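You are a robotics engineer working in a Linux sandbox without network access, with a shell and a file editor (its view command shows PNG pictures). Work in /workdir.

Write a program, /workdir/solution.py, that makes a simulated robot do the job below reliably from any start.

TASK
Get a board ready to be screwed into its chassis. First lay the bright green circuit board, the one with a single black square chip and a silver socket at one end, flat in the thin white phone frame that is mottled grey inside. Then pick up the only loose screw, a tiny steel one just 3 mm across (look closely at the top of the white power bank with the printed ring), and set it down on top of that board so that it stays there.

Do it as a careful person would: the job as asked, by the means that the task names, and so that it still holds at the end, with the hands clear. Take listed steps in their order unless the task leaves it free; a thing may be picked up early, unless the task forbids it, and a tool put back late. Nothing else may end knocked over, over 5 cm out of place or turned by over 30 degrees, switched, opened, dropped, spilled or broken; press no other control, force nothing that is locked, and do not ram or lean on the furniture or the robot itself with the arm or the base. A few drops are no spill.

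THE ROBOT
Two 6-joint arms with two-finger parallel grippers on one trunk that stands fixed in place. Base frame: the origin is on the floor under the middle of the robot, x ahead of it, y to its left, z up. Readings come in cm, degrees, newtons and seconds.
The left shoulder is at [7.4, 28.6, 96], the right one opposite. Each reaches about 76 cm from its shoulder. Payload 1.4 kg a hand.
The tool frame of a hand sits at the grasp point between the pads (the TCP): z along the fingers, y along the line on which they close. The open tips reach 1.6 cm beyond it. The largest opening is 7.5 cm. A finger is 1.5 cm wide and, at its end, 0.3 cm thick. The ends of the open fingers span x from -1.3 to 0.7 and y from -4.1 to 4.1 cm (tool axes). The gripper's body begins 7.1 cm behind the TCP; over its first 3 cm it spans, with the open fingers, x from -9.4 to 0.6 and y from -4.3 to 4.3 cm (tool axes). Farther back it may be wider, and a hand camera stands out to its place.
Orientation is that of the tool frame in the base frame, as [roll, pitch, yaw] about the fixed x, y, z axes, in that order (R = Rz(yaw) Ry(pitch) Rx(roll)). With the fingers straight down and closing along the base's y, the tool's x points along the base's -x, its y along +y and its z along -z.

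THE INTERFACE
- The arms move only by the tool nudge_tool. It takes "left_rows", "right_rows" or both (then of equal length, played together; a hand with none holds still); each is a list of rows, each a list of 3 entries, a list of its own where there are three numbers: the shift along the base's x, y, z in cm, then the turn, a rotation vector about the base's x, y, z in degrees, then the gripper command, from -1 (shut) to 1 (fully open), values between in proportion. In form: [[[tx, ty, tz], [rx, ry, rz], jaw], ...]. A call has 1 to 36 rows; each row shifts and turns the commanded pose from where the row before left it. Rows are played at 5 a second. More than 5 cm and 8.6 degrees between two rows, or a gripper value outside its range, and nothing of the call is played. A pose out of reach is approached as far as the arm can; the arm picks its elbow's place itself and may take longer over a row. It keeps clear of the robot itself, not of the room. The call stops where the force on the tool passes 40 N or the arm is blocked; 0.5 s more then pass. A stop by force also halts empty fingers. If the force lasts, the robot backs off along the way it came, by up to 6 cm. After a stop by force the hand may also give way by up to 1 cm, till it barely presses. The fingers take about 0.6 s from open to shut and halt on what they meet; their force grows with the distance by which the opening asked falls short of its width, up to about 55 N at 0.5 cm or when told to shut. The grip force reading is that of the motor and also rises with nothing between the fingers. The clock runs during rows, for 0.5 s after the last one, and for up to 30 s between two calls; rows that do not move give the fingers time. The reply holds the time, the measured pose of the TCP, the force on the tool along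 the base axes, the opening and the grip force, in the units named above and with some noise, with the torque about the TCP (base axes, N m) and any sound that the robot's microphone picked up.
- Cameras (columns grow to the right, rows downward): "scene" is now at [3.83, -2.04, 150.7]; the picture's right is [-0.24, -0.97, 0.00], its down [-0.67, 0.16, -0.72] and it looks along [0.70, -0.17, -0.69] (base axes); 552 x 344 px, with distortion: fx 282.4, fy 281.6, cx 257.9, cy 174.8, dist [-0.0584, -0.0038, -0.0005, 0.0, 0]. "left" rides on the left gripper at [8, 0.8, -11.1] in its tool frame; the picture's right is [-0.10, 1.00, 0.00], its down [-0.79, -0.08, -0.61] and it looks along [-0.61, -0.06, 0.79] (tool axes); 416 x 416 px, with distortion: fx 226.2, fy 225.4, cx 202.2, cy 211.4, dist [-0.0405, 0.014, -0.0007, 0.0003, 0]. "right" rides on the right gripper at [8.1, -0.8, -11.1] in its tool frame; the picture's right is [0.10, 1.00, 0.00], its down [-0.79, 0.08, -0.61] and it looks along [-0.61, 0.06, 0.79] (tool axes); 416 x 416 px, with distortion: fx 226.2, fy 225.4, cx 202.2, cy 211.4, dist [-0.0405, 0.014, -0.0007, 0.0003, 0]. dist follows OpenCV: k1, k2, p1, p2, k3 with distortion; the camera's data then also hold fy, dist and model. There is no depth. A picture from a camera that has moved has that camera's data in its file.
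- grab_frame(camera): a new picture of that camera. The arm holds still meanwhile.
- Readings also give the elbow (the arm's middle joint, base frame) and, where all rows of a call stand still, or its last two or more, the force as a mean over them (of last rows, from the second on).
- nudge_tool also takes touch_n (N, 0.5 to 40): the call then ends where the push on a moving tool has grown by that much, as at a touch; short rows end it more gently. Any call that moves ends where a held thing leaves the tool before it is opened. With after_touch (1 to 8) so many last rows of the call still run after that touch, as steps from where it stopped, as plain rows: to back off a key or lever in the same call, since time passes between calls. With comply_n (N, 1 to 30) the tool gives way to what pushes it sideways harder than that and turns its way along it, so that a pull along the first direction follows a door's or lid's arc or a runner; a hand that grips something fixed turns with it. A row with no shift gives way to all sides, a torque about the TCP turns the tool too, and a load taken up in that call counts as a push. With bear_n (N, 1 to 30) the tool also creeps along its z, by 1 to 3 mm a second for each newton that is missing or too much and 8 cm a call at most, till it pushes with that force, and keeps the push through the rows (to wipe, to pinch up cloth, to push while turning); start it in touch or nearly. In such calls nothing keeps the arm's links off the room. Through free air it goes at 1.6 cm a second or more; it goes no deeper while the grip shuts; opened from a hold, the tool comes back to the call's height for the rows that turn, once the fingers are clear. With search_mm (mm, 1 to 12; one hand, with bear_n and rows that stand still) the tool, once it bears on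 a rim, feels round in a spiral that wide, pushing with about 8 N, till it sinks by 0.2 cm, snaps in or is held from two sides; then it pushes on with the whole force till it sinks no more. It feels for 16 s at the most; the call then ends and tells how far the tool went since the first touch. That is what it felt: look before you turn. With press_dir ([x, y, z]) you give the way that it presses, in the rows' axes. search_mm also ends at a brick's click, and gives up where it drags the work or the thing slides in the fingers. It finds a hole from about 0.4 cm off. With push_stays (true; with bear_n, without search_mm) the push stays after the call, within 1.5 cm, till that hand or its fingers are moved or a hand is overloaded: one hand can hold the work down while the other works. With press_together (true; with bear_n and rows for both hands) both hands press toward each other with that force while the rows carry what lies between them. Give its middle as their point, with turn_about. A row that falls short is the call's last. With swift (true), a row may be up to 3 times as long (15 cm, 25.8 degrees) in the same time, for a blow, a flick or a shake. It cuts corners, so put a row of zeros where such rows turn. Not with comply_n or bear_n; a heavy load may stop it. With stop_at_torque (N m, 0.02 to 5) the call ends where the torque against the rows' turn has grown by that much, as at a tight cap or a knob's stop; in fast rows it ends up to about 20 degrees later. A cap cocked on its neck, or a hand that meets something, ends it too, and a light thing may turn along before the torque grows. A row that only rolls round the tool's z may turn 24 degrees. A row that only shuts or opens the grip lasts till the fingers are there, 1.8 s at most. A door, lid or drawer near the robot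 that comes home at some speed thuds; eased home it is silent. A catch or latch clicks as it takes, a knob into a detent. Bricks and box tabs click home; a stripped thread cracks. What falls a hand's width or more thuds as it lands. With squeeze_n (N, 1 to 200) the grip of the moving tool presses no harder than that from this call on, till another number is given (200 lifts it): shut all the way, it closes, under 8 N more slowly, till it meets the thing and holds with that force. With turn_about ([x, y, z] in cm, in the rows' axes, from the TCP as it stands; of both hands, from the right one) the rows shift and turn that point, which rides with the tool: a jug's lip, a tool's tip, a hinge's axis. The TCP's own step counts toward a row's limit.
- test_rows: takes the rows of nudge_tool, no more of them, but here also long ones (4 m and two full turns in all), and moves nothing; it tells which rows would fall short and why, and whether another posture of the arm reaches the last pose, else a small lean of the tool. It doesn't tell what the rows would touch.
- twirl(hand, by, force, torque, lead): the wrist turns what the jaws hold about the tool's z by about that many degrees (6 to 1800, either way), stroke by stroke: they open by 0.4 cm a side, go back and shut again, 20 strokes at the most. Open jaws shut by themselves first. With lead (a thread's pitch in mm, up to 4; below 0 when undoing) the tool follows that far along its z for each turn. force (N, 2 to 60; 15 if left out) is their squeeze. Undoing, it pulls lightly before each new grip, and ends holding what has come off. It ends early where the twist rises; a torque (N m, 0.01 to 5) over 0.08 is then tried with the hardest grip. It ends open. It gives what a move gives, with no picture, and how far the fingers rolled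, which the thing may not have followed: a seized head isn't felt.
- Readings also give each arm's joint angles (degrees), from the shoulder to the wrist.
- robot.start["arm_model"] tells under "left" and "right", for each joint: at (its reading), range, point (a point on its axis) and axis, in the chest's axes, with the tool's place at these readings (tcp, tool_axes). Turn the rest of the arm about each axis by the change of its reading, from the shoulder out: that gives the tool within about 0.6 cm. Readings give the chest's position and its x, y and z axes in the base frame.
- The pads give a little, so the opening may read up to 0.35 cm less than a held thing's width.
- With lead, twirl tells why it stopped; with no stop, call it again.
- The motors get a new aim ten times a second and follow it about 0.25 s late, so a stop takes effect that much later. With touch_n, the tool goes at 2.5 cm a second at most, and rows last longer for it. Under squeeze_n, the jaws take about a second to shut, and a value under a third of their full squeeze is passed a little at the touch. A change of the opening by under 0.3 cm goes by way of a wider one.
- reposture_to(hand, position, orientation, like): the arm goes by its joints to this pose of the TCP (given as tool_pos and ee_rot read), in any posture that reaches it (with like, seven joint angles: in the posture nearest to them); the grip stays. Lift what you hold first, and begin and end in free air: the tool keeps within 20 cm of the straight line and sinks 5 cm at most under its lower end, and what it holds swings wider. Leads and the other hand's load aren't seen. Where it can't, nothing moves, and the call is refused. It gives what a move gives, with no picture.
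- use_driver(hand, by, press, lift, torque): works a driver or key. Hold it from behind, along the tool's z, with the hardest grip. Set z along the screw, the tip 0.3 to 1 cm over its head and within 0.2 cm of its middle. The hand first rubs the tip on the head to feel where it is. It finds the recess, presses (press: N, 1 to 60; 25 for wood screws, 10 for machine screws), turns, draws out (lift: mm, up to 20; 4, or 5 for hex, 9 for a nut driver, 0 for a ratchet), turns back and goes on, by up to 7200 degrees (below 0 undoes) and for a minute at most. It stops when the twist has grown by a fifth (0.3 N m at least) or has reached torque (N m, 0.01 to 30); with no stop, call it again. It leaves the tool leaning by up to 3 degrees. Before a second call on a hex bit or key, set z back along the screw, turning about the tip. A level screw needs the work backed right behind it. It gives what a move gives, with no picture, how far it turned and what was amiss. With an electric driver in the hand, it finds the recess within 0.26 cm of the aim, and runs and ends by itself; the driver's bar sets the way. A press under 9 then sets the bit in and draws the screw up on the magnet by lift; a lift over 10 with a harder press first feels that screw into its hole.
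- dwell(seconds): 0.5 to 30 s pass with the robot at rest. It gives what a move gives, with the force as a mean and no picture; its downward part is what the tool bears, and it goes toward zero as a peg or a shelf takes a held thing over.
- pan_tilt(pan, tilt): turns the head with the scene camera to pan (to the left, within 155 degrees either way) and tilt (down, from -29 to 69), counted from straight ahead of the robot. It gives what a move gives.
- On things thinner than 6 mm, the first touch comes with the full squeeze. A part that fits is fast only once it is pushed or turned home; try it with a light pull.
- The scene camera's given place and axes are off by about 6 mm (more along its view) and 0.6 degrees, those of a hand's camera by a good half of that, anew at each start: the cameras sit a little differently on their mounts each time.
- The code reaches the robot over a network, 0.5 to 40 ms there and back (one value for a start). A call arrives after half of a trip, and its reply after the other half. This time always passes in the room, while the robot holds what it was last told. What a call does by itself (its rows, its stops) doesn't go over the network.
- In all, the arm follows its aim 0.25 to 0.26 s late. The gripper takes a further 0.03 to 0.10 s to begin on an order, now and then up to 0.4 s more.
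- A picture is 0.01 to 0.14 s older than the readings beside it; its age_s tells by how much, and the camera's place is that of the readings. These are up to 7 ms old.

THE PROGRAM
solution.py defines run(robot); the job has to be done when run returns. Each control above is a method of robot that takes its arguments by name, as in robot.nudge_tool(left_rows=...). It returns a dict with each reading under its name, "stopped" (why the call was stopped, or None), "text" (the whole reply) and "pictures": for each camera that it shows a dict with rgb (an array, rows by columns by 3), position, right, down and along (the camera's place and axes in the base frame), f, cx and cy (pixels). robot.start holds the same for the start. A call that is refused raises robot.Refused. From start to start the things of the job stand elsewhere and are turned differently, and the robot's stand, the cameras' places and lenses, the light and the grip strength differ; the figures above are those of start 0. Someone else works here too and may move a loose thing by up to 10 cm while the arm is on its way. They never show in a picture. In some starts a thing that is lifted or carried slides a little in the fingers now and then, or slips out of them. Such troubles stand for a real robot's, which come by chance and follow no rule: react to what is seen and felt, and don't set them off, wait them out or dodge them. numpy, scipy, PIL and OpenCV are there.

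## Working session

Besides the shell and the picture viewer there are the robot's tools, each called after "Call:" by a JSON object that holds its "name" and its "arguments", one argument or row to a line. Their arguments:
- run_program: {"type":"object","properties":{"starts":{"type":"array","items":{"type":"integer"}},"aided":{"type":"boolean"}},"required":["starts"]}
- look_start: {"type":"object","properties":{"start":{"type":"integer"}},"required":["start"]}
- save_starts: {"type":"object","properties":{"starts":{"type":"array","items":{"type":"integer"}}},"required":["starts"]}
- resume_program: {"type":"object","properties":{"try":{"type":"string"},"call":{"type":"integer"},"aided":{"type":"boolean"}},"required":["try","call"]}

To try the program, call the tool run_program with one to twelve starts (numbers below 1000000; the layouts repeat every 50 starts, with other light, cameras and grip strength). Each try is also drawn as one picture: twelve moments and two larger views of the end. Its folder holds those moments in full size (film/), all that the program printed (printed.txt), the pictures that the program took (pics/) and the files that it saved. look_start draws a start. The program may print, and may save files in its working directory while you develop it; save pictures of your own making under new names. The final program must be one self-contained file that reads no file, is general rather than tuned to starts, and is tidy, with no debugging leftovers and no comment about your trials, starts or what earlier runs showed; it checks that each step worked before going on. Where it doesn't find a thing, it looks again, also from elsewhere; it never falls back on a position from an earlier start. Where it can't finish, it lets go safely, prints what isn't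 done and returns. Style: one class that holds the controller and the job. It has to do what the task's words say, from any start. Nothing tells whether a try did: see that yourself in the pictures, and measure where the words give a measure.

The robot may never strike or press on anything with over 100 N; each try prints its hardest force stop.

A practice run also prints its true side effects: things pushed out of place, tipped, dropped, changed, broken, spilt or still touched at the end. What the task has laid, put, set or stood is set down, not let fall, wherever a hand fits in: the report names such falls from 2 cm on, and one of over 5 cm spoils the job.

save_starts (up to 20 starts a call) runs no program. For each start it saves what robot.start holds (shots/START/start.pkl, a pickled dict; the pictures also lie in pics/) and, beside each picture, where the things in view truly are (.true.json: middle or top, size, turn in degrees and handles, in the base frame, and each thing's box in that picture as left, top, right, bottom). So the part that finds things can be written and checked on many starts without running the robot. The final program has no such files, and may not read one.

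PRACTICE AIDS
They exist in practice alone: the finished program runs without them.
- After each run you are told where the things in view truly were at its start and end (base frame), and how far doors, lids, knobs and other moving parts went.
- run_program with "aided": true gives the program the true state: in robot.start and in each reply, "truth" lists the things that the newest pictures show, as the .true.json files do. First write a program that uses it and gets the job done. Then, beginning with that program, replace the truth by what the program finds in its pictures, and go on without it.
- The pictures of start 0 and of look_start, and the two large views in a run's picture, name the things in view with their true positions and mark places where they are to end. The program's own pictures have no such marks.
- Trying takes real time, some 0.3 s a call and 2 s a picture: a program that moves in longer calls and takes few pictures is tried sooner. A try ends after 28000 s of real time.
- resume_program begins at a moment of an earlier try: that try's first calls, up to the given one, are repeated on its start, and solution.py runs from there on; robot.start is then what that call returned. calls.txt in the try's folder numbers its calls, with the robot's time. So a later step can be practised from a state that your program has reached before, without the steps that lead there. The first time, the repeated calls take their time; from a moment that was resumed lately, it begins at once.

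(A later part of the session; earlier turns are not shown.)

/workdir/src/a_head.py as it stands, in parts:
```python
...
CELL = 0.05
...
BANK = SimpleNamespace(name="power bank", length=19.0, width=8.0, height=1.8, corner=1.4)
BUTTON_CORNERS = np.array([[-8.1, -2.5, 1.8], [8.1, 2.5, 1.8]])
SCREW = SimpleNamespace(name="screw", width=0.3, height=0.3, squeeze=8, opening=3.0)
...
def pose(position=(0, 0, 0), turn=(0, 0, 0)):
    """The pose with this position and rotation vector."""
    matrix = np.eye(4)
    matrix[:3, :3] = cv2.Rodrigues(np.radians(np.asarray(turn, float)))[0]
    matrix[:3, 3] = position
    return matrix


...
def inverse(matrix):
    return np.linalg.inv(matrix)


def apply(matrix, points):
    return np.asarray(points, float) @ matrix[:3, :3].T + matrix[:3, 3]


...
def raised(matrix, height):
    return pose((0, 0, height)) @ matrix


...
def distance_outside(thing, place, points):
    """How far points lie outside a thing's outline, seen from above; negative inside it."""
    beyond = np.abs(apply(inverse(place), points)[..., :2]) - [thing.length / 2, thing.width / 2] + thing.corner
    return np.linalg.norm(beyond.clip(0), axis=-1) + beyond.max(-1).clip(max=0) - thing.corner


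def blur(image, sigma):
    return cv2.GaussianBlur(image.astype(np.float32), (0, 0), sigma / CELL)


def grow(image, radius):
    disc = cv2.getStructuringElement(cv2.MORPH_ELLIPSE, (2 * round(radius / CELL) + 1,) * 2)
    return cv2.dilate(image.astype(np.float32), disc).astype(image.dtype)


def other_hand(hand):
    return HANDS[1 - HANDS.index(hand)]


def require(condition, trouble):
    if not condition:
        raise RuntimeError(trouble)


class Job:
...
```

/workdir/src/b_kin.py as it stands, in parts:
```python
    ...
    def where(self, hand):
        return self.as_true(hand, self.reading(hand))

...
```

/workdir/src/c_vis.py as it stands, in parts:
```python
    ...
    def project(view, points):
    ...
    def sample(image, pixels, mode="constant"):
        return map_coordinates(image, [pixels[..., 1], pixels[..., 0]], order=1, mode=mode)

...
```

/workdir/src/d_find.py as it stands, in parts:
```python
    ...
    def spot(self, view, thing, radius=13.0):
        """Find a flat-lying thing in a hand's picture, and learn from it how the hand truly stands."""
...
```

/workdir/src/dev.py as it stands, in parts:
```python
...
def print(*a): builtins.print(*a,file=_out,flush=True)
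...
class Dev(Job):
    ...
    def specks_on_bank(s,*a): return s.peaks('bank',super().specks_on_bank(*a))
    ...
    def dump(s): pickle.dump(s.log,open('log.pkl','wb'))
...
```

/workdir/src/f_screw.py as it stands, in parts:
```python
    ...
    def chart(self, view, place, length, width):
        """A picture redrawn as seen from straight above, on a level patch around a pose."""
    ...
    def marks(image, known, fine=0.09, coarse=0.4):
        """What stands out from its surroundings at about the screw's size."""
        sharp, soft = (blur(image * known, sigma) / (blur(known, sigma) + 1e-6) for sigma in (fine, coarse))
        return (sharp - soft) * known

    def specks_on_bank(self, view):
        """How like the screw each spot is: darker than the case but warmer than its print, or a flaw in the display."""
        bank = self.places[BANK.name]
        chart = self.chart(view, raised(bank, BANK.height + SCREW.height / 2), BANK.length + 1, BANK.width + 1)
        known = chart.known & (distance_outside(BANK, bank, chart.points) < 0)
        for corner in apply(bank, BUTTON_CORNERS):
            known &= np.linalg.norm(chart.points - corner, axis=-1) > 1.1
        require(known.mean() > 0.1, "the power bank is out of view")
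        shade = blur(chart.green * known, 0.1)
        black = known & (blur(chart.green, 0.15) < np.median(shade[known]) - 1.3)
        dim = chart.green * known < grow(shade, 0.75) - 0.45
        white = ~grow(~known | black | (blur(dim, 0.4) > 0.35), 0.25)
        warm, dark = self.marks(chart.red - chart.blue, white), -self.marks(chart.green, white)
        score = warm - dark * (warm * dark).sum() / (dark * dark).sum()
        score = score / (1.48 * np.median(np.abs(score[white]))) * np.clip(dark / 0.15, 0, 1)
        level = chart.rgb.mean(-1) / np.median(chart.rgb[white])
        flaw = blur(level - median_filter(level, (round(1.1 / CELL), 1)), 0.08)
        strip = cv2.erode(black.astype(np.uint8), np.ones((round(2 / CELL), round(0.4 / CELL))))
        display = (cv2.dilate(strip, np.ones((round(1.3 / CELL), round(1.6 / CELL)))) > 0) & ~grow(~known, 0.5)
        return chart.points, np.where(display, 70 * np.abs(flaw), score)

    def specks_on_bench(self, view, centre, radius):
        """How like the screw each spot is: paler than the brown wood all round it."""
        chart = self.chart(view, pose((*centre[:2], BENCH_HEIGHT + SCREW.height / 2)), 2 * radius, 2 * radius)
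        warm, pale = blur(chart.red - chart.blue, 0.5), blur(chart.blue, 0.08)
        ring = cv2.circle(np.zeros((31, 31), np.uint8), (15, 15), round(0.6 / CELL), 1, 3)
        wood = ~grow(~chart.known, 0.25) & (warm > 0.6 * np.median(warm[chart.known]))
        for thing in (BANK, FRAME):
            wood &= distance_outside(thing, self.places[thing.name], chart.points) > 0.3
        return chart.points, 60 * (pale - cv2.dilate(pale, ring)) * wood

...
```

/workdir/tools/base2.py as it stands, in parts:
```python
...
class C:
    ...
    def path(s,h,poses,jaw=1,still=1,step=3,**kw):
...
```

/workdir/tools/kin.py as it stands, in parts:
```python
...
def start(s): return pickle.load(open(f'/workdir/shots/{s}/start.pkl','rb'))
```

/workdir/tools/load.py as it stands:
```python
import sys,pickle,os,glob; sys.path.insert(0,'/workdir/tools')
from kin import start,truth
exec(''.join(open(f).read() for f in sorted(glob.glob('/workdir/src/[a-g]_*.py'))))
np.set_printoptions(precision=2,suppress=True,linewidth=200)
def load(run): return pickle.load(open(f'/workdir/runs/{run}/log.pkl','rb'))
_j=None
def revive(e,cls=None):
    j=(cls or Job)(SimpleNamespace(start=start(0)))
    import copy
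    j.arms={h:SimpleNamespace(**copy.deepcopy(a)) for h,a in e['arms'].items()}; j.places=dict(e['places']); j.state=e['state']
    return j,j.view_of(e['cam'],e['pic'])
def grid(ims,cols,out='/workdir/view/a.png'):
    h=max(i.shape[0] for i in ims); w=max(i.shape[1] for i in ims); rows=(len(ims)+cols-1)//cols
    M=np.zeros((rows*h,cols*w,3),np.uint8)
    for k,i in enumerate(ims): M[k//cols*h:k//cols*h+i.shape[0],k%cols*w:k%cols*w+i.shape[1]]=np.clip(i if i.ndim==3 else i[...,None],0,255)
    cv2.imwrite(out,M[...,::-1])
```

View /workdir/view/a.png

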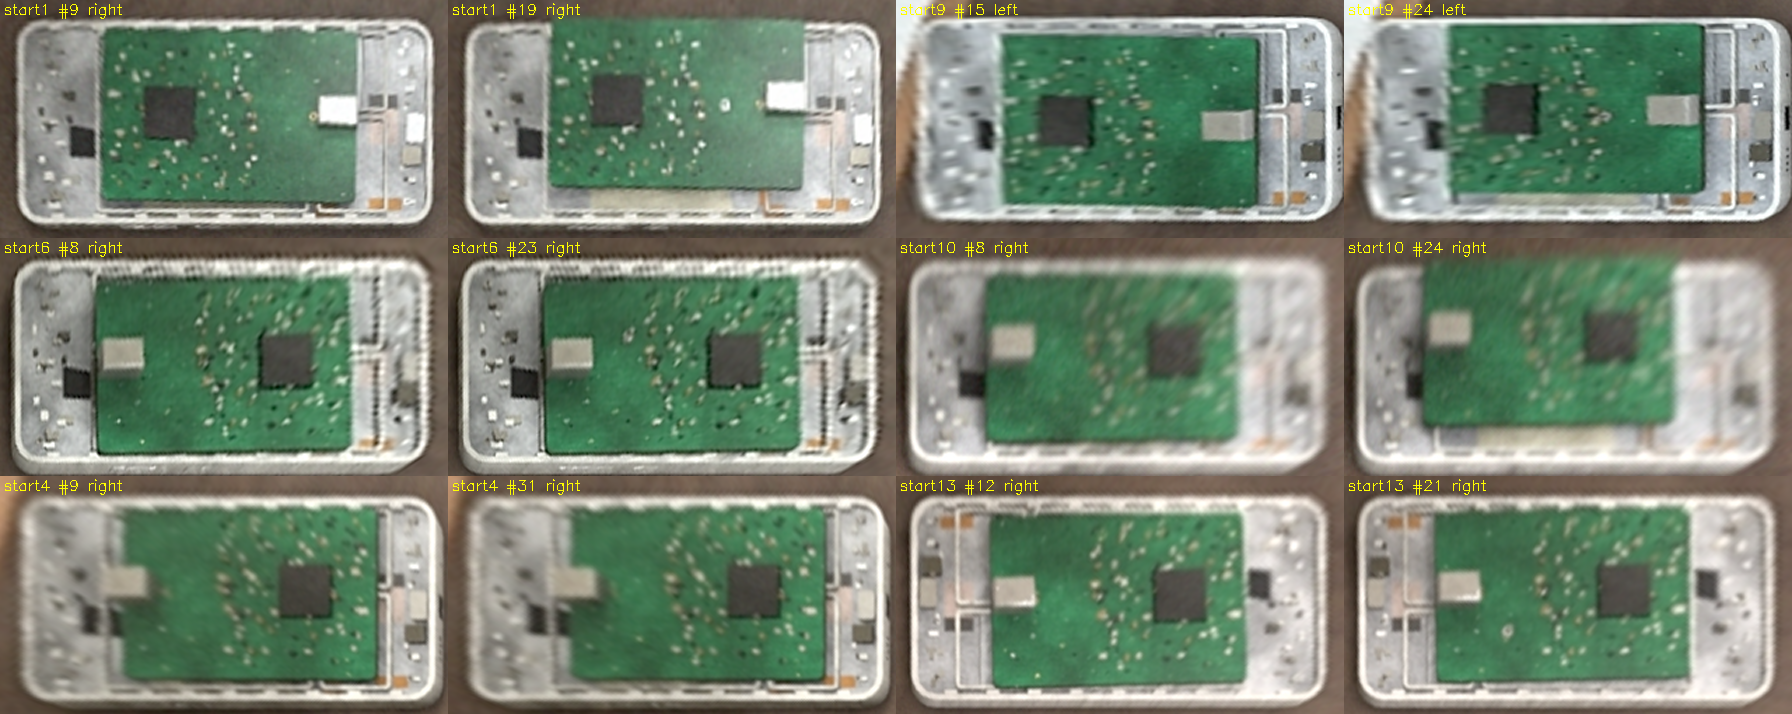

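```bash
cd /workdir && ls runs/028_start1; for s in 1 9 10 13 14 6; do echo "== $s"; awk '/PICKED/{n++} n>=1' runs/028_start$s/out.txt | awk -v s=$s '/PICKED/{m++} (s!=6&&s!=10)||m>=2' | grep -vE 'specks|TEXT' | head -16 | cut -c1-230; done
```

```text
calls.txt
film
film.png
log.pkl
out.txt
pics
printed.txt
solution.py
== 1
    PICKED lean 14 l true [44.18 21.42 79.86] lag [-0.26  0.13 -0.44] [0.1 0.9 0.1] F [2.1, -0.5, -2.4] op 0.1 2.5  135.3
  look#18 left t=141 board[48.4, -2.9, 76.9]/143.0/0
    spot frame [48.38 -4.74 76.  ] 142.0 err [ 3.13  3.39  0.   -0.85] q [38.8 55.2 60.2 42.6 89.9  0.1]
    poised l true [47.42 -3.8  78.65] lag [ 0.1  -0.03  0.55] [-0.3 -0.4  0.2] F [-3.5, 2.8, 0.7] op 0.0 54.8  144.9
    trace z-floor/aim-floor 1.25/0.80 0.92/0.45 0.78/0.10 0.76/-0.25 0.71/-0.60 0.68/-0.95 0.75/0.12
    down l true [47.06 -3.5  76.85] lag [ 0.21 -0.14  0.63] [-0.4 -0.6  0. ] F [-0.2, -0.1, 1.1] op 0.0 55.0  151.8
    landed miss [ 0.07 -0.01 -0.05] [0.2 0.  0.2] l true [47.06 -3.5  76.85] lag [ 0.21 -0.14  0.63] [-0.4 -0.6  0. ] F [-0.2, -0.1, 1.1] op 0.0 55.0  151.8
    jaw 1.7 l true [47.06 -3.5  76.85] lag [ 0.21 -0.14  0.63] [-0.4 -0.6  0. ] F [-0.34, 0.2, 1.54] op 1.7 0.1  153.1
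    jaw 7.5 l true [26.95 39.85 92.95] lag [-0.05 -0.15 -0.05] [-0.1  0.2  0.3] F [3.78, 0.59, 0.89] op 7.5 0.0  164.2
  look#19 right t=169 board[48.7, -2.5, 76.9]/143.0/0
    spot frame [48.49 -2.81 76.  ] 140.3 err [-2.44  0.59  0.   -0.14] q [30.2 47.4 62.4 55.6 88.4 -0.5]
    seated True [ 0.17 -0.6   0.6 ] 0.68672811629612
FOUND [47.29 -1.26 76.16] board
== 9
    PICKED lean 26 l true [48.89 21.68 79.52] lag [-0.39  0.08 -0.78] [0.3 1.3 0.1] F [-0.3, 0.3, -3.2] op 0.0 51.7  210.6
  look#23 left t=217 board[65.1, 0.1, 76.9]/158.0/0
    spot frame [65.58 -0.64 76.  ] 158.6 err [ 1.97  0.17  0.   -0.4 ] q [26.6 65.6 50.1 18.5 88.5  0.6]
    poised l true [64.15 -0.09 78.59] lag [0.03 0.13 0.2 ] [-0.1  0.1 -0. ] F [-3.7, 1.7, 0.6] op 0.0 51.9  220.6
    trace z-floor/aim-floor 1.49/0.80 1.40/0.45 0.99/0.10 0.83/-0.25 0.81/-0.60 0.79/-0.95 0.86/0.10
    down l true [64.15 -0.06 77.25] lag [ 0.27 -0.08  0.76] [-0.3 -0.6 -0. ] F [-0.4, -0.7, 1.2] op 0.0 51.4  227.5
    landed miss [0.34 0.   0.06] [-0.3 -0.4 -0. ] l true [64.15 -0.06 77.25] lag [ 0.27 -0.08  0.76] [-0.3 -0.6 -0. ] F [-0.4, -0.7, 1.2] op 0.0 51.4  227.5
    jaw 1.7 l true [64.17 -0.06 77.25] lag [ 0.29 -0.08  0.76] [-0.3 -0.6 -0. ] F [1.31, -0.5, 1.07] op 1.69 0.1  228.8
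  look#24 left t=232 board[65.4, 0.5, 76.9]/158.0/0
    spot frame [65.75 -0.25 76.  ] 159.0 err [ 1.84  0.38  0.   -0.35] q [26.7 63.1 44.  34.4 88.3  0.7]
    seated True [ 0.18 -0.41  0.6 ] -0.02449182436866396
FOUND [64.46  0.36 76.16] board
    jaw 7.5 l true [27.21 40.1  92.93] lag [ 0.21  0.1  -0.07] [-0.2 -0.  -0.1] F [2.43, 0.45, 0.4] op 7.46 0.1  241.5
== 10
    PICKED lean 28 r true [56.21  2.5  78.84] lag [-0.42 -0.23 -1.43] [-0.7  1.2  0.1] F [0.6, -0.1, -0.5] op 0.0 40.4  270.0
  look#23 right t=274 board[69.3, -8.7, 76.9]/-107.0/0
    spot frame [69.44 -8.29 76.  ] 75.3 err [ 0.01  2.54  0.   -1.02] q [17.7 65.3 51.  14.7 90.5 -0.3]
    poised r true [ 69.75 -10.3   78.89] lag [0.13 0.06 0.54] [ 0.4 -0.6 -0.2] F [-9.1, -2.4, 1.4] op 0.0 40.9  277.7
    trace z-floor/aim-floor 1.91/0.80 1.55/0.45 0.81/0.10 0.70/-0.25 0.69/-0.60 0.66/-0.95 0.64/-1.30 0.75/-0.06
    down r true [ 69.66 -10.21  77.1 ] lag [0.38 0.16 0.81] [ 0.3 -1.3  0. ] F [2.7, 0.6, 0.4] op 0.0 41.1  285.4
    landed miss [ 0.35  0.24 -0.05] [ 0.4 -1.  -0.2] r true [ 69.66 -10.21  77.1 ] lag [0.38 0.16 0.81] [ 0.3 -1.3  0. ] F [2.7, 0.6, 0.4] op 0.0 41.1  285.4
    jaw 1.7 r true [ 69.7  -10.13  77.1 ] lag [0.42 0.25 0.81] [ 0.5 -1.4  0.1] F [5.27, 1.44, 0.86] op 1.71 0.1  286.7
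  look#24 right t=291 board[69.8, -9.2, 76.9]/-107.0/0
    spot frame [69.26 -7.78 76.  ] 75.1 err [ 0.38  2.83  0.   -1.11] q [19.  60.9 48.3 31.5 90.6 -0.3]
    seated True [-0.74 -0.61  0.6 ] -179.55387263274622
FOUND [ 68.03 -13.2   76.6 ] frame
PLAN right board ((2, 0, 0.16), 44) 2.0s
  look#25 right t=294 board[69.8, -9.2, 76.9]/-107.0/0
    spot frame [69.33 -7.78 76.  ] 75.1 err [ 0.31  2.71  0.   -1.12] q [19.6 60.9 48.  31.6 90.9 -0.3]
    jaw 3.0 r true [65.54 -9.07 82.89] lag [-0.19 -0.05 -0.92] [-0.1  1.1 -0.1] F [2.79, 0.54, -1.13] op 2.99 0.0  296.2
== 13
    PICKED lean 26 l true [49.13 16.04 79.66] lag [-0.21  0.12 -0.64] [0.1 0.7 0.1] F [3.8, -0.9, -1.2] op 0.22 11.4  163.3
  look#20 left t=169 board[60.3, -7.6, 76.9]/-93.0/0
    spot frame [60.07 -8.44 76.  ] 88.6 err [ 3.84  1.36  0.   -1.54] q [36.4 64.9 53.8  9.1 87.9  0.9]
    poised l true [ 59.37 -11.11  79.13] lag [ 0.17 -0.11  0.73] [-0.2 -0.4 -0.1] F [-4.6, 3.6, 1.4] op 0.26 9.3  173.0
    trace z-floor/aim-floor 2.19/0.80 1.27/0.45 1.26/0.10 0.86/-0.25 0.75/-0.60 0.74/-0.95 0.73/-1.30 0.84/0.03
    down l true [ 59.1  -10.85  77.24] lag [ 0.12 -0.09  0.82] [-0.3 -0.3 -0.1] F [-9.7, 7.4, 1.1] op 0.26 9.8  180.7
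    landed miss [ 0.15 -0.05  0.04] [-0.  -0.1 -0.1] l true [ 59.1  -10.85  77.24] lag [ 0.12 -0.09  0.82] [-0.3 -0.3 -0.1] F [-9.7, 7.4, 1.1] op 0.26 9.8  180.7
    jaw 1.7 l true [ 59.1  -10.83  77.25] lag [ 0.12 -0.07  0.83] [-0.3 -0.3 -0.1] F [-5.57, 4.29, 0.74] op 1.76 0.1  182.0
    jaw 7.5 l true [27.22 40.04 92.95] lag [ 0.22  0.04 -0.05] [0.1 0.2 0.1] F [2.0, 0.42, 0.15] op 7.49 0.1  193.3
  look#21 right t=199 board[60.5, -7.7, 76.9]/-93.0/0
    spot frame [60.63 -6.88 76.  ] 84.6 err [-2.07  0.65  0.   -0.46] q [21.  51.4 57.9 42.7 87.9  0.1]
    seated True [-0.24 -0.05  0.6 ] 179.26756549765156
FOUND [59.1  -8.96 76.16] board
== 14
    PICKED lean 14 l true [43.86 16.09 79.25] lag [-0.33  0.16 -1.05] [0.6 1.6 0.1] F [0.0, 0.6, -1.7] op 0.0 55.5  205.6
  look#31 left t=211 board[48.2, -1.3, 76.9]/-92.0/0
    spot frame [47.53 -3.42 76.  ] 91.5 err [ 6.4   0.14  0.   -0.73] q [38.  60.  52.5 44.5 85.7  0.3]
    poised l true [48.23 -5.08 77.74] lag [-0.04  0.1  -0.38] [0.2 0.2 0.2] F [-0.3, 0.6, -0.5] op 0.0 55.7  215.1
    trace z-floor/aim-floor 1.05/0.80 0.85/0.45 0.82/0.10 0.81/-0.25 0.80/-0.60 0.79/-0.95 0.84/0.22
    down l true [48.1  -5.06 76.95] lag [ 0.13 -0.12  0.62] [-0.1 -0.2 -0.1] F [-6.1, 4.7, 1.0] op 0.0 55.8  222.2
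    landed miss [ 0.16 -0.14  0.04] [0.4 0.3 0.1] l true [48.1  -5.06 76.95] lag [ 0.13 -0.12  0.62] [-0.1 -0.2 -0.1] F [-6.1, 4.7, 1.0] op 0.0 55.8  222.2
    jaw 1.7 l true [48.12 -5.03 76.96] lag [ 0.15 -0.09  0.63] [-0.1 -0.2  0. ] F [-5.22, 4.22, 1.27] op 1.69 0.0  223.5
    jaw 7.5 l true [27.23 39.97 92.54] lag [ 0.23 -0.03 -0.46] [ 0.2  0.3 -0. ] F [2.02, 0.2, 0.17] op 7.5 0.0  234.9
  look#32 right t=240 board[47.8, -1.8, 76.9]/-94.0/0
    spot frame [48.16 -1.67 76.  ] 91.7 err [-0.73  0.37  0.   -0.07] q [32.1 47.  63.  55.  88.6 -0.4]
    seated True [0.17 0.15 0.6 ] 175.68623218284264
FOUND [48.3  -3.62 76.16] board
== 6
    PICKED lean 24 r true [50.5  -0.25 79.4 ] lag [-0.22 -0.21 -0.89] [-0.5  0.7 -0.1] F [4.8, 3.7, -1.2] op 0.08 4.2  212.5
  look#22 right t=216 board[64.4, -8.7, 76.9]/-109.0/0
    spot frame [65.5  -9.14 76.  ] 75.9 err [ 4.64 -3.55  0.    0.98] q [19.  64.5 50.9 27.1 92.7 -0.9]
    poised r true [ 65.57 -10.81  78.74] lag [ 0.07 -0.02  0.41] [ 0.2 -0.3 -0.3] F [-2.3, -0.7, 0.0] op 0.08 3.8  220.2
    trace z-floor/aim-floor 1.53/0.80 1.08/0.45 0.88/0.10 0.90/-0.25 0.89/-0.60 0.88/-0.95 0.93/0.22
    down r true [ 65.53 -10.81  77.26] lag [0.31 0.05 0.7 ] [ 0.2 -0.5 -0. ] F [-3.0, -1.7, 0.4] op 0.08 4.4  227.0
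    landed miss [0.41 0.1  0.13] [ 0.3 -0.5 -0.2] r true [ 65.53 -10.81  77.26] lag [0.31 0.05 0.7 ] [ 0.2 -0.5 -0. ] F [-3.0, -1.7, 0.4] op 0.08 4.4  227.0
    jaw 1.7 r true [ 65.54 -10.83  77.26] lag [0.32 0.03 0.7 ] [ 0.2 -0.5 -0. ] F [-4.3, -1.03, 0.64] op 1.68 0.0  228.1
  look#23 right t=232 board[64.4, -8.7, 76.9]/-109.0/0
    spot frame [65.21 -8.79 76.  ] 76.4 err [ 4.48 -3.59  0.    0.81] q [20.2 57.8 55.2 33.6 93.1 -1.1]
    seated True [-0.02  0.25  0.6 ] 179.13187657922288
FOUND [ 65.44 -10.48  76.16] board
    jaw 7.5 r true [ 27.24 -42.11  92.95] lag [ 0.24 -0.11 -0.05] [ 0.3 -0.1 -0.1] F [2.63, -0.47, 0.51] op 7.46 0.0  239.3
```

```bash
cd /workdir && rm -rf src_old3 && cp -r src src_old3 && cat > /tmp/ds.py <<'E'
import sys; sys.path.insert(0,'/workdir/tools')
from load import *
import collections
C=collections.Counter()
for d in sorted(glob.glob('/workdir/runs/0[23]*')):
    r=d.split('/')[-1]
    if r<'025': continue
    try: L=load(r)
    except Exception: continue
    seen=[]; 
    for i,e in enumerate(L):
        t=e['truth'].get('tiny loose screw'); b=e['truth'].get('wireless power bank')
        if t:
            c=tuple(t['centre'])
            if not seen or seen[-1][1]!=c: seen.append((i,c,t['tilt']))
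    print(r,len(L),' '.join('#%d(%.1f,%.1f,%.1f)/%d'%(i,*c,t) for i,c,t in seen[:3]), '...%d'%len(seen), [ '#%d(%.1f,%.1f,%.1f)/%d'%(i,*c,t) for i,c,t in seen if c[2]<77.5][:4])
E
python3 /tmp/ds.py | cut -c1-250
```

```text
025_start0 5 #2(52.9,11.9,77.9)/0 ...1 []
025_start1 26 #2(42.9,21.9,77.9)/0 #8(43.0,22.1,77.9)/0 #20(40.7,5.3,76.1)/0 ...3 ['#20(40.7,5.3,76.1)/0']
025_start2 7 #2(52.9,16.9,77.9)/0 #4(52.3,8.9,77.9)/0 ...2 []
025_start21 3 #2(41.5,2.5,77.9)/0 ...1 []
025_start34 12 #2(42.9,21.9,77.9)/0 #5(42.9,22.1,77.9)/0 #6(43.4,22.7,78.0)/90 ...3 []
025_start9 20 #2(47.9,21.9,77.9)/0 #7(48.3,22.1,77.9)/0 #14(48.5,22.2,77.9)/0 ...4 []
026_start0 30 #2(52.9,11.9,77.9)/0 #6(53.5,9.2,77.9)/0 #10(54.6,12.4,77.9)/0 ...7 []
026_start1 33 #2(42.9,21.9,77.9)/0 #6(44.0,24.5,77.9)/0 #10(44.6,23.7,77.9)/0 ...10 []
026_start14 15 #2(42.9,16.9,77.9)/0 #6(44.2,17.2,77.9)/0 #10(45.0,13.4,77.9)/0 ...3 []
026_start34 11 #2(42.9,21.9,77.9)/0 #5(43.4,22.0,77.9)/0 ...2 []
026_start9 37 #2(47.9,21.9,77.9)/0 #7(49.7,20.8,77.9)/0 #11(49.4,21.0,77.9)/0 ...8 []
027_start14 27 #2(42.9,16.9,77.9)/0 #6(44.1,16.9,77.9)/0 #10(44.0,17.1,77.9)/0 ...6 []
027_start34 43 #2(42.9,21.9,77.9)/0 #6(43.1,22.0,77.9)/0 #10(43.3,19.0,77.9)/0 ...8 []
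027_start84 50 #2(44.1,27.5,77.9)/0 #6(44.3,27.5,77.9)/0 #10(44.3,22.8,77.9)/0 ...13 []
027_start9 52 #2(47.9,21.9,77.9)/0 #6(49.1,21.1,77.9)/0 #10(47.6,22.3,77.9)/0 ...12 []
028_start1 20 #11(42.9,21.9,77.9)/0 ...1 []
028_start10 154 #10(52.9,16.9,77.9)/0 #20(54.8,0.8,76.1)/0 #22(54.6,0.8,76.1)/0 ...3 ['#20(54.8,0.8,76.1)/0', '#22(54.6,0.8,76.1)/0']
028_start13 22 #14(47.9,16.9,77.9)/0 ...1 []
028_start14 33 #24(42.9,17.1,77.9)/0 ...1 []
028_start24 52 #12(47.9,11.9,77.9)/0 #17(62.0,19.9,76.1)/0 ...2 ['#17(62.0,19.9,76.1)/0']
028_start4 32 #11(52.9,16.9,77.9)/0 #19(54.2,0.6,76.1)/0 ...2 ['#19(54.2,0.6,76.1)/0']
028_start6 24 #10(47.9,16.9,77.9)/0 #19(48.6,-0.1,76.1)/0 ...2 ['#19(48.6,-0.1,76.1)/0']
028_start9 25 #17(47.9,21.9,77.9)/0 ...1 []
029_start1 11 #2(42.9,21.9,77.9)/0 #8(43.5,26.9,77.9)/0 ...2 []
029_start11 15 #2(42.9,16.9,77.9)/0 #8(43.1,17.4,77.9)/116 ...2 []
029_start16 8 #2(42.9,16.9,77.9)/0 #5(44.1,9.3,77.9)/0 ...2 []
029_start20 18 #2(42.9,16.9,77.9)/0 #8(43.6,20.3,77.9)/0 #12(43.5,21.7,77.9)/0 ...4 []
029_start21 10 #2(42.9,11.9,77.9)/0 #7(44.3,16.3,77.9)/0 ...2 []
029_start22 44 #2(42.9,21.9,77.9)/0 #7(43.1,22.3,77.9)/0 #11(42.9,27.6,77.9)/0 ...10 []
029_start25 8 #2(42.9,16.9,77.9)/0 ...1 []
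029_start31 16 #3(42.9,11.9,77.9)/0 #8(43.3,15.3,77.9)/0 #13(44.1,17.1,77.9)/0 ...3 []
029_start35 29 #2(42.9,16.9,77.9)/0 #8(42.9,17.3,77.9)/0 #12(43.0,22.0,77.9)/0 ...6 []
029_start6 8 #2(47.9,16.9,77.9)/0 #4(46.4,21.9,77.9)/0 ...2 []
030_start1 87 #2(42.9,21.9,77.9)/0 #11(42.9,21.9,78.0)/90 #18(42.8,22.1,77.9)/116 ...4 []
030_start20 91 #2(42.9,16.9,77.9)/0 #9(43.0,17.3,77.9)/0 #12(43.6,17.2,77.9)/0 ...13 []
030_start21 20 #2(42.9,11.9,77.9)/0 #4(43.8,2.6,77.9)/0 ...2 []
030_start22 55 #2(42.9,21.9,77.9)/0 #6(40.6,13.4,77.9)/116 #32(40.6,13.5,77.9)/116 ...3 []
030_start31 88 #2(42.9,11.9,77.9)/0 #7(42.6,11.9,77.9)/0 #11(43.0,12.6,78.0)/2 ...23 ['#77(62.6,40.6,76.1)/0']
030_start35 28 #2(42.9,16.9,77.9)/0 #6(43.5,10.1,77.9)/0 #23(49.1,6.9,76.1)/0 ...3 ['#23(49.1,6.9,76.1)/0']
```

```bash
cd /workdir && nproc && cat > tools/mkds.py <<'E'
import sys; sys.path.insert(0,'/workdir/tools')
from load import *
from multiprocessing import Pool
def one(r):
    try: L=load(r)
    except Exception: return []
    out=[]; T={}
    for i,e in enumerate(L):
        T.update({k:v for k,v in e['truth'].items()})
        if e['cam']=='scene' or 'power bank' not in e['places']: continue
        j,v=revive(e); t=e['truth'].get('tiny loose screw'); ok=False
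        b=T.get('wireless power bank')
        if b is None: continue
        if np.linalg.norm(v.pivot[:2]-b['centre'][:2])<16:
            try: j.spot(v,BANK,radius=0); ok=True
            except RuntimeError: pass
        s=None
        if t is not None:
            B=pose((*b['centre'][:2],76),(0,0,b['yaw']+90)); P=j.places['power bank']
            if B[:2,0]@P[:2,0]<0: B=B@pose(turn=(0,0,180))
            s=apply(P@inverse(B),t['centre'])
        v.lens={k:x for k,x in v.lens.items() if k!='rgb'}; v.rgb=v.rgb.astype(np.uint8); v.free=v.free.astype(np.uint8); del v.green,v.brown
        out.append(dict(run=r,i=i,v=v,places=dict(j.places),ok=ok,screw=s,tilt=t and t['tilt'],op=e['state'][e['cam']+'_opening'],last=T.get('tiny loose screw')))
    return out
R=[d.split('/')[-1] for d in sorted(glob.glob('/workdir/runs/0[2-9]*')) if sys.argv[1]<=d.split('/')[-1][:3]<=sys.argv[2]]
with Pool() as p: D=sum(p.map(one,R,1),[])
pickle.dump(D,open(sys.argv[3],'wb')); print(len(D),sum(d['ok'] for d in D),sum(d['screw'] is not None for d in D))
E
time python3 tools/mkds.py 025 030 /tmp/ds.pkl
```

```text
2
1172 932 392
real	1m1.450s
user	1m52.818s
sys	0m4.173s
```

```bash
cd /workdir && cat > tools/evb.py <<'E'
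import sys; sys.path.insert(0,'/workdir/tools')
from load import *
from multiprocessing import Pool
D=pickle.load(open('/tmp/ds.pkl','rb'))
J=Job(SimpleNamespace(start=start(0)))
def prep(d):
    v=SimpleNamespace(**vars(d['v'])); v.rgb=v.rgb.astype(np.float32); v.free=v.free.astype(np.float32); J.places=d['places']; return v
def one(k):
    d=D[k]; v=prep(d)
    try: P,S=J.specks_on_bank(v)
    except RuntimeError: return None
    dist=np.linalg.norm((P-d['screw'])[...,:2],axis=-1)
    G=S*(dist>.7); g=np.unravel_index(G.argmax(),G.shape); b=d['places']['power bank']
    if b[1,0]<0: b=b@pose(turn=(0,0,180))
    vis=J.sample(v.free,J.project(v,d['screw'][None]))[0]>.99
    return k,S[dist<.4].max(),G.max(),apply(inverse(b),P[g])[:2],apply(inverse(b),d['screw'])[:2],vis
if __name__=='__main__':
    K=[k for k,d in enumerate(D) if d['screw'] is not None and d['screw'][2]>77.3 and d['op']>1.5 and (d['ok'] or len(sys.argv)>1)]
    with Pool() as p: R=[r for r in p.map(one,K) if r]
    t=np.array([r[1] for r in R if r[5]]); g=np.array([r[2] for r in R])
    print(len(R),'true pct',np.percentile(t,[0,2,5,10,25,50]),'ghost pct',np.percentile(g,[50,75,90,95,98,100]))
    for r in sorted([r for r in R if r[5]],key=lambda r:r[1])[:22]: print('T',r[0],D[r[0]]['run'],D[r[0]]['i'],D[r[0]]['v'].name,'%.1f'%r[1],r[4],D[r[0]]['tilt'],'h %.1f'%(D[r[0]]['v'].pivot[2]-77.8))
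    for r in sorted(R,key=lambda r:-r[2])[:14]: print('G',r[0],D[r[0]]['run'],D[r[0]]['i'],'%.1f'%r[2],r[3],'true %.1f'%r[1],r[4])
E
time python3 tools/evb.py
```

```text
350 true pct [ 0.    1.79  5.26  7.12 10.64 17.82] ghost pct [ 6.03  7.25  8.85 10.   12.18 16.79]
T 991 030_start21 7 left 0.0 [-7.4 -0.9] 0 h 6.9
T 1000 030_start21 16 left 0.1 [-7.4 -0.9] 0 h 5.8
T 996 030_start21 12 left 0.2 [-7.4 -0.9] 0 h 5.8
T 988 030_start21 4 right 0.3 [-7.4 -0.9] 0 h 3.6
T 987 030_start21 3 right 0.7 [1.9 0. ] 0 h 8.3
T 998 030_start21 14 left 1.6 [-7.4 -0.9] 0 h 6.8
T 997 030_start21 13 left 1.6 [-7.4 -0.9] 0 h 6.7
T 249 027_start34 36 left 1.8 [ 2.1 -0.2] 116 h 0.3
T 993 030_start21 9 left 1.8 [-7.4 -0.9] 0 h 7.3
T 1073 030_start31 16 right 2.1 [2.9  0.05] 0 h 2.3
T 860 030_start1 52 left 3.1 [2.2 0. ] 116 h 2.4
T 989 030_start21 5 left 3.2 [-7.4 -0.9] 0 h 7.6
T 990 030_start21 6 left 4.0 [-7.4 -0.9] 0 h 4.4
T 254 027_start34 41 left 4.4 [ 2.1 -0.2] 116 h 2.8
T 838 030_start1 30 left 4.6 [2.2 0.1] 116 h 2.8
T 806 029_start6 4 left 4.7 [6.9 1.5] 0 h 2.9
T 1075 030_start31 18 right 5.1 [2.9  0.05] 0 h 0.7
T 882 030_start1 74 left 5.1 [2.2 0. ] 116 h 2.6
T 1131 030_start31 74 right 5.5 [3.17 0.91] 0 h 2.6
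T 842 030_start1 34 left 5.5 [2.2 0.1] 116 h 2.5
T 1111 030_start31 54 right 5.7 [3.08 0.71] 0 h 0.7
T 1113 030_start31 56 right 5.7 [3.08 0.71] 0 h 0.9
G 1101 030_start31 44 16.8 [ 1.35 -0.7 ] true 10.6 [2.89 0.65]
G 277 027_start84 22 14.3 [ 0.9 -2. ] true 21.7 [ 1.8 -0.5]
G 267 027_start84 12 13.3 [-0.4 -1. ] true 14.3 [ 3.1 -1.4]
G 774 029_start31 13 13.0 [ 4.1  -3.35] true 23.7 [ 7.1 -1.2]
G 1122 030_start31 65 12.8 [ 1.7  -0.85] true 14.6 [3.09 0.55]
G 1104 030_start31 47 12.7 [ 1.35 -0.7 ] true 9.2 [2.77 0.8 ]
G 285 027_start84 30 12.6 [-2.2  -2.75] true 22.9 [ 1.11 -0.48]
G 876 030_start1 68 12.2 [ 0.95 -1.85] true 6.3 [2.2 0. ]
G 1128 030_start31 71 12.1 [ 2.45 -0.65] true 10.1 [3.17 1.01]
G 1127 030_start31 70 11.0 [ 1.35 -0.7 ] true 10.3 [3.17 1.01]
G 1096 030_start31 39 10.6 [ 1.65 -1.  ] true 10.6 [2.99 0.45]
G 995 030_start21 11 10.6 [-9.   0.4] true 0.0 [-7.4 -0.9]
G 882 030_start1 74 10.6 [ 1.35 -1.9 ] true 5.1 [2.2 0. ]
G 1109 030_start31 52 10.4 [2.3  0.85] true 9.2 [3.08 0.71]
real	0m10.712s
user	0m18.794s
sys	0m1.480s
```

```bash
cd /workdir && cat > tools/shb.py <<'E'
import sys; sys.path.insert(0,'/workdir/tools')
sys.argv,ks=sys.argv[:1],sys.argv[1]
from evb import *
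ims=[]
for k in map(int,ks.split(',')):
    d=D[k]; v=prep(d); P,S=J.specks_on_bank(v); b=d['places']['power bank']
    c=J.chart(v,raised(b,BANK.height+SCREW.height/2),BANK.length+1,BANK.width+1)
    dist=np.linalg.norm((P-d['screw'])[...,:2],axis=-1); y,x=np.unravel_index(dist.argmin(),dist.shape); 
    y0,x0=np.clip(y-45,0,90),np.clip(x-45,0,310)
    im=c.rgb[y0:y0+90,x0:x0+90]; im=im/np.percentile(im.reshape(-1,3),85,axis=0)*230; m=im.mean(-1,keepdims=True); im=m+3*(im-m)
    s=np.repeat(S[y0:y0+90,x0:x0+90,None]*14,3,-1).clip(0,255)
    im=cv2.resize(np.vstack([im,s]).astype(np.float32),None,fx=2.4,fy=2.4,interpolation=cv2.INTER_CUBIC); cv2.circle(im,(int((x-x0)*2.4),int((y-y0+90)*2.4)),16,(255,0,0),1); cv2.putText(im,str(k),(3,14),0,.5,(255,0,0),1); ims.append(im)
grid(ims,7)
E
python3 tools/shb.py 1101,277,267,774,1122,876,1128,249,1073,860,254,806,1075,987
```

```text
(no output)
```

View /workdir/view/a.png

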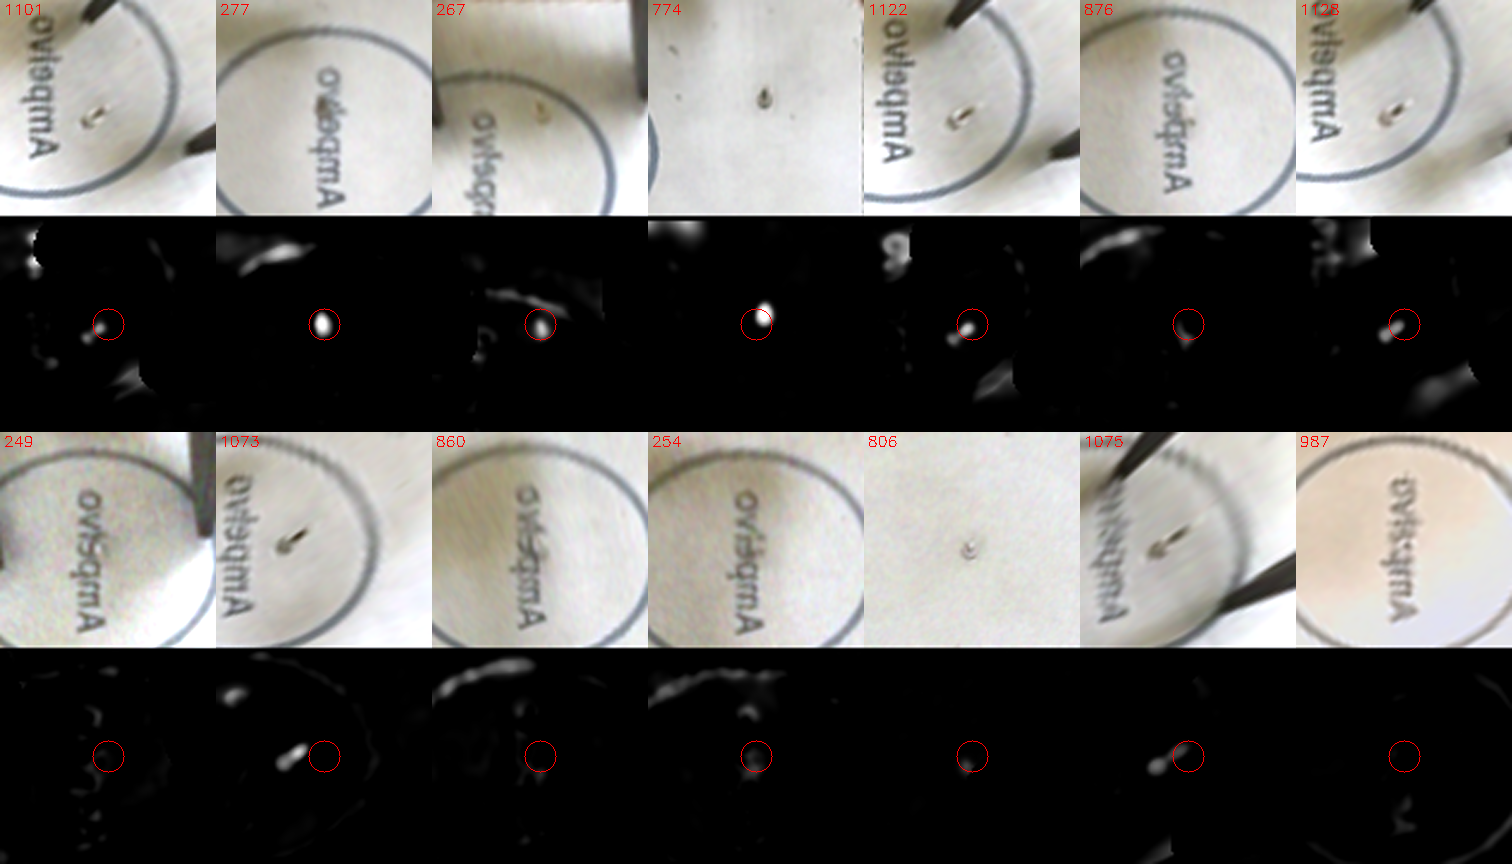

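```bash
cd /workdir && python3 - <<'E'
import re
p='src/f_screw.py'; s=open(p).read()
a=s.index('    def specks_on_bank'); b=s.index('    def specks_on_bench')
s=s[:a]+'''    def specks_on_bank(self, view):
        """How like the screw each spot is: darker than the case but warmer than its print, or a flaw in the display."""
        bank = self.places[BANK.name]
        chart = self.chart(view, raised(bank, BANK.height + SCREW.height / 2), BANK.length + 1, BANK.width + 1)
        known = chart.known & (distance_outside(BANK, bank, chart.points) < 0)
        for corner in apply(bank, BUTTON_CORNERS):
            known &= np.linalg.norm(chart.points - corner, axis=-1) > 1.1
        require(known.mean() > 0.1, "the power bank is out of view")
        shade = blur(chart.green * known, 0.1)
        black = known & (blur(chart.green, 0.15) < np.median(shade[known]) - 1.3)
        dim = chart.green * known < grow(shade, 0.75) - 0.45
        white = ~grow(~known | black | (blur(dim, 0.4) > 0.35), 0.25)
        warm, dark = self.marks(chart.red - chart.blue, white), -self.marks(chart.green, white)
        score = warm - dark * (warm * dark).sum() / (dark * dark).sum()
        score = score / (1.48 * np.median(np.abs(score[white]))) * np.clip(dark / 0.15, 0, 1)
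        score = score - ISO * around(score, ISOR).clip(0)
        level = (chart.rgb.mean(-1) / np.median(chart.rgb[white])).astype(np.float32)
        square = np.ones((round(SQ / CELL),) * 2)
        flaw = blur(cv2.morphologyEx(level, cv2.MORPH_CLOSE, square) - cv2.morphologyEx(level, cv2.MORPH_OPEN, square), 0.08)
        strip = cv2.erode(black.astype(np.uint8), np.ones((round(1.5 / CELL), round(0.4 / CELL))))
        display = (cv2.dilate(strip, np.ones((round(2.1 / CELL), round(1.6 / CELL)))) > 0) & ~grow(~known, 0.5)
        return chart.points, np.where(display, FL * flaw, score)

'''+s[b:]
open(p,'w').write(s)
p='src/a_head.py'; s=open(p).read()
s=s.replace('''def other_hand(hand):''','''def around(image, radius):
    """The highest value on a circle round each cell."""
    cells = round(radius / CELL)
    circle = cv2.circle(np.zeros((2 * cells + 3,) * 2, np.uint8), (cells + 1, cells + 1), cells, 1, 2)
    return cv2.dilate(image.astype(np.float32), circle)


import os
ISO,ISOR,SQ,FL=[float(os.environ.get(k,v)) for k,v in (('ISO',.8),('ISOR',.6),('SQ',.5),('FL',70))]


def other_hand(hand):''')
open(p,'w').write(s)
E
for iso in 0 0.6 1.0; do ISO=$iso python3 tools/evb.py | head -1; done; ISO=1 ISOR=.5 python3 tools/evb.py | head -1;  ISO=1 ISOR=.75 python3 tools/evb.py | head -1; ISO=1 python3 tools/evb.py | tail -36
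```

```text
350 true pct [ 0.35  4.72  6.31  7.8  11.23 18.29] ghost pct [13.   17.79 20.19 22.75 24.82 28.1 ]
350 true pct [-0.42  3.59  5.14  6.93 10.54 18.06] ghost pct [12.95 17.79 20.19 22.75 24.82 28.1 ]
350 true pct [-0.69  2.41  4.83  6.53 10.4  17.79] ghost pct [12.95 17.79 20.19 22.75 24.82 28.1 ]
350 true pct [-1.73  0.39  2.97  5.22  9.45 17.79] ghost pct [12.95 17.79 20.19 22.75 24.82 28.1 ]
350 true pct [-0.33  3.94  5.05  7.12 10.55 17.32] ghost pct [13.   17.79 20.19 22.75 24.82 28.1 ]
T 1073 030_start31 16 right -0.7 [2.9  0.05] 0 h 2.3
T 1131 030_start31 74 right -0.3 [3.17 0.91] 0 h 2.6
T 249 027_start34 36 left 0.1 [ 2.1 -0.2] 116 h 0.3
T 988 030_start21 4 right 0.3 [-7.4 -0.9] 0 h 3.6
T 987 030_start21 3 right 0.4 [1.9 0. ] 0 h 8.3
T 1109 030_start31 52 right 1.4 [3.08 0.71] 0 h 2.6
T 1075 030_start31 18 right 2.3 [2.9  0.05] 0 h 0.7
T 860 030_start1 52 left 2.4 [2.2 0. ] 116 h 2.4
T 565 028_start24 13 right 3.2 [1.9 0. ] 0 h 8.6
T 1111 030_start31 54 right 3.5 [3.08 0.71] 0 h 0.7
T 906 030_start20 12 left 3.7 [ 2.4 -0.8] 0 h 2.6
T 1060 030_start31 3 right 4.0 [1.9 0. ] 0 h 8.8
T 254 027_start34 41 left 4.2 [ 2.1 -0.2] 116 h 2.8
T 1114 030_start31 57 right 4.4 [3.08 0.71] 0 h 0.7
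T 1093 030_start31 36 right 4.5 [2.99 0.45] 0 h 0.7
T 838 030_start1 30 left 4.6 [2.2 0.1] 116 h 2.8
T 806 029_start6 4 left 4.7 [6.9 1.5] 0 h 2.9
T 1092 030_start31 35 right 4.7 [2.99 0.45] 0 h 0.7
T 1133 030_start31 76 right 5.0 [3.17 1.01] 0 h 0.8
T 882 030_start1 74 left 5.0 [2.2 0. ] 116 h 2.6
T 842 030_start1 34 left 5.2 [2.2 0.1] 116 h 2.5
T 1076 030_start31 19 right 5.3 [2.8  0.05] 0 h 0.7
G 951 030_start20 57 28.1 [-8.7  0.1] true 15.3 [ 5.17 -1.23]
G 860 030_start1 52 27.4 [-8.85  0.85] true 2.4 [2.2 0. ]
G 948 030_start20 54 26.8 [-8.75  1.7 ] true 8.5 [ 2.75 -2.86]
G 842 030_start1 34 26.1 [-8.8  1.8] true 5.2 [2.2 0.1]
G 931 030_start20 37 25.4 [-8.8  0.1] true 23.0 [ 2.64 -2.55]
G 686 029_start16 3 25.2 [-8.95  0.2 ] true 22.5 [1.9 0. ]
G 882 030_start1 74 25.1 [-8.85  1.  ] true 5.0 [2.2 0. ]
G 685 029_start16 2 24.8 [-8.95  0.2 ] true 23.1 [ 1.9 -0. ]
G 911 030_start20 17 24.8 [-8.8   1.55] true 19.1 [ 2.  -1.3]
G 771 029_start31 10 24.8 [-8.95  0.65] true 21.3 [ 5.3 -0.4]
G 923 030_start20 29 24.7 [-8.9 -0. ] true 15.1 [ 2.93 -1.65]
G 267 027_start84 12 24.4 [-8.9  0.4] true 7.1 [ 3.1 -1.4]
G 106 026_start1 11 24.3 [-8.9   0.35] true 19.1 [ 3.5 -1.7]
G 947 030_start20 53 24.3 [-8.85  1.05] true 18.4 [ 2.75 -2.86]
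```

```bash
cd /workdir && sed -i 's|square = np.ones((round(SQ / CELL),) \* 2)|square = np.ones((2 * round(SQ / CELL / 2) + 1, 1))|' src/f_screw.py && for iso in 0 0.6; do for sq in .6 .9; do ISO=$iso ISOR=.75 SQ=$sq python3 tools/evb.py | head -1; done; done; ISO=.7 ISOR=.75 SQ=.6 python3 tools/evb.py | tail -36
```

```text
350 true pct [ 0.35  4.72  6.31  7.8  11.23 18.48] ghost pct [ 7.32 10.29 16.82 21.28 23.57 33.67]
350 true pct [ 0.35  4.72  6.31  7.8  11.23 18.65] ghost pct [ 8.39 19.66 38.56 40.95 43.67 59.49]
350 true pct [-0.12  4.45  5.42  7.56 10.71 17.81] ghost pct [ 6.87 10.07 16.38 21.28 23.57 33.67]
350 true pct [-0.12  4.45  5.42  7.56 10.71 17.92] ghost pct [ 7.9  19.66 38.56 40.95 43.67 59.49]
T 1073 030_start31 16 right -0.2 [2.9  0.05] 0 h 2.3
T 988 030_start21 4 right 0.3 [-7.4 -0.9] 0 h 3.6
T 987 030_start21 3 right 0.7 [1.9 0. ] 0 h 8.3
T 249 027_start34 36 left 0.7 [ 2.1 -0.2] 116 h 0.3
T 860 030_start1 52 left 2.6 [2.2 0. ] 116 h 2.4
T 1131 030_start31 74 right 3.9 [3.17 0.91] 0 h 2.6
T 254 027_start34 41 left 4.3 [ 2.1 -0.2] 116 h 2.8
T 1060 030_start31 3 right 4.3 [1.9 0. ] 0 h 8.8
T 245 027_start34 32 left 4.4 [ 2.1 -0.2] 116 h 3.0
T 1075 030_start31 18 right 4.5 [2.9  0.05] 0 h 0.7
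T 838 030_start1 30 left 4.5 [2.2 0.1] 116 h 2.8
T 842 030_start1 34 left 4.6 [2.2 0.1] 116 h 2.5
T 217 027_start34 4 left 4.7 [1.9 0. ] 0 h 0.3
T 806 029_start6 4 left 4.7 [6.9 1.5] 0 h 2.9
T 882 030_start1 74 left 4.8 [2.2 0. ] 116 h 2.6
T 242 027_start34 29 left 5.1 [ 1.8 -0. ] 0 h 0.3
T 216 027_start34 3 left 5.2 [1.9 0. ] 0 h 3.4
T 565 028_start24 13 right 5.2 [1.9 0. ] 0 h 8.6
T 1111 030_start31 54 right 5.5 [3.08 0.71] 0 h 0.7
T 1113 030_start31 56 right 5.7 [3.08 0.71] 0 h 0.9
T 568 028_start24 16 right 5.8 [1.9 0. ] 0 h 0.6
T 876 030_start1 68 left 6.2 [2.2 0. ] 116 h 2.7
G 568 028_start24 16 33.7 [-8.85 -1.1 ] true 5.8 [1.9 0. ]
G 920 030_start20 26 27.7 [-7.6  3.5] true 16.7 [ 2.63 -1.75]
G 277 027_start84 22 26.4 [-8.4   3.45] true 21.7 [ 1.8 -0.5]
G 297 027_start84 42 25.5 [-7.7  3.5] true 33.1 [ 0.03 -1.7 ]
G 371 028_start1 16 24.7 [-7.8   3.45] true 13.4 [ 1.9 -0. ]
G 287 027_start84 32 24.4 [-7.8   3.45] true 23.6 [ 1.11 -0.48]
G 221 027_start34 8 24.2 [-8.    3.45] true 6.9 [ 1.9 -0.2]
G 241 027_start34 28 23.6 [-8.4   3.45] true 9.4 [1.8 0. ]
G 286 027_start84 31 23.4 [-7.65  3.45] true 20.6 [ 1.11 -0.48]
G 198 027_start14 11 23.2 [-8.05  3.5 ] true 20.8 [ 2.  -1.1]
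G 285 027_start84 30 23.2 [-7.75  3.5 ] true 22.6 [ 1.11 -0.48]
G 242 027_start34 29 22.9 [-8.2   3.45] true 5.1 [ 1.8 -0. ]
G 243 027_start34 30 22.8 [-8.4   3.45] true 7.7 [1.8 0. ]
G 220 027_start34 7 22.4 [-8.05  3.5 ] true 12.0 [ 1.9 -0.2]
```

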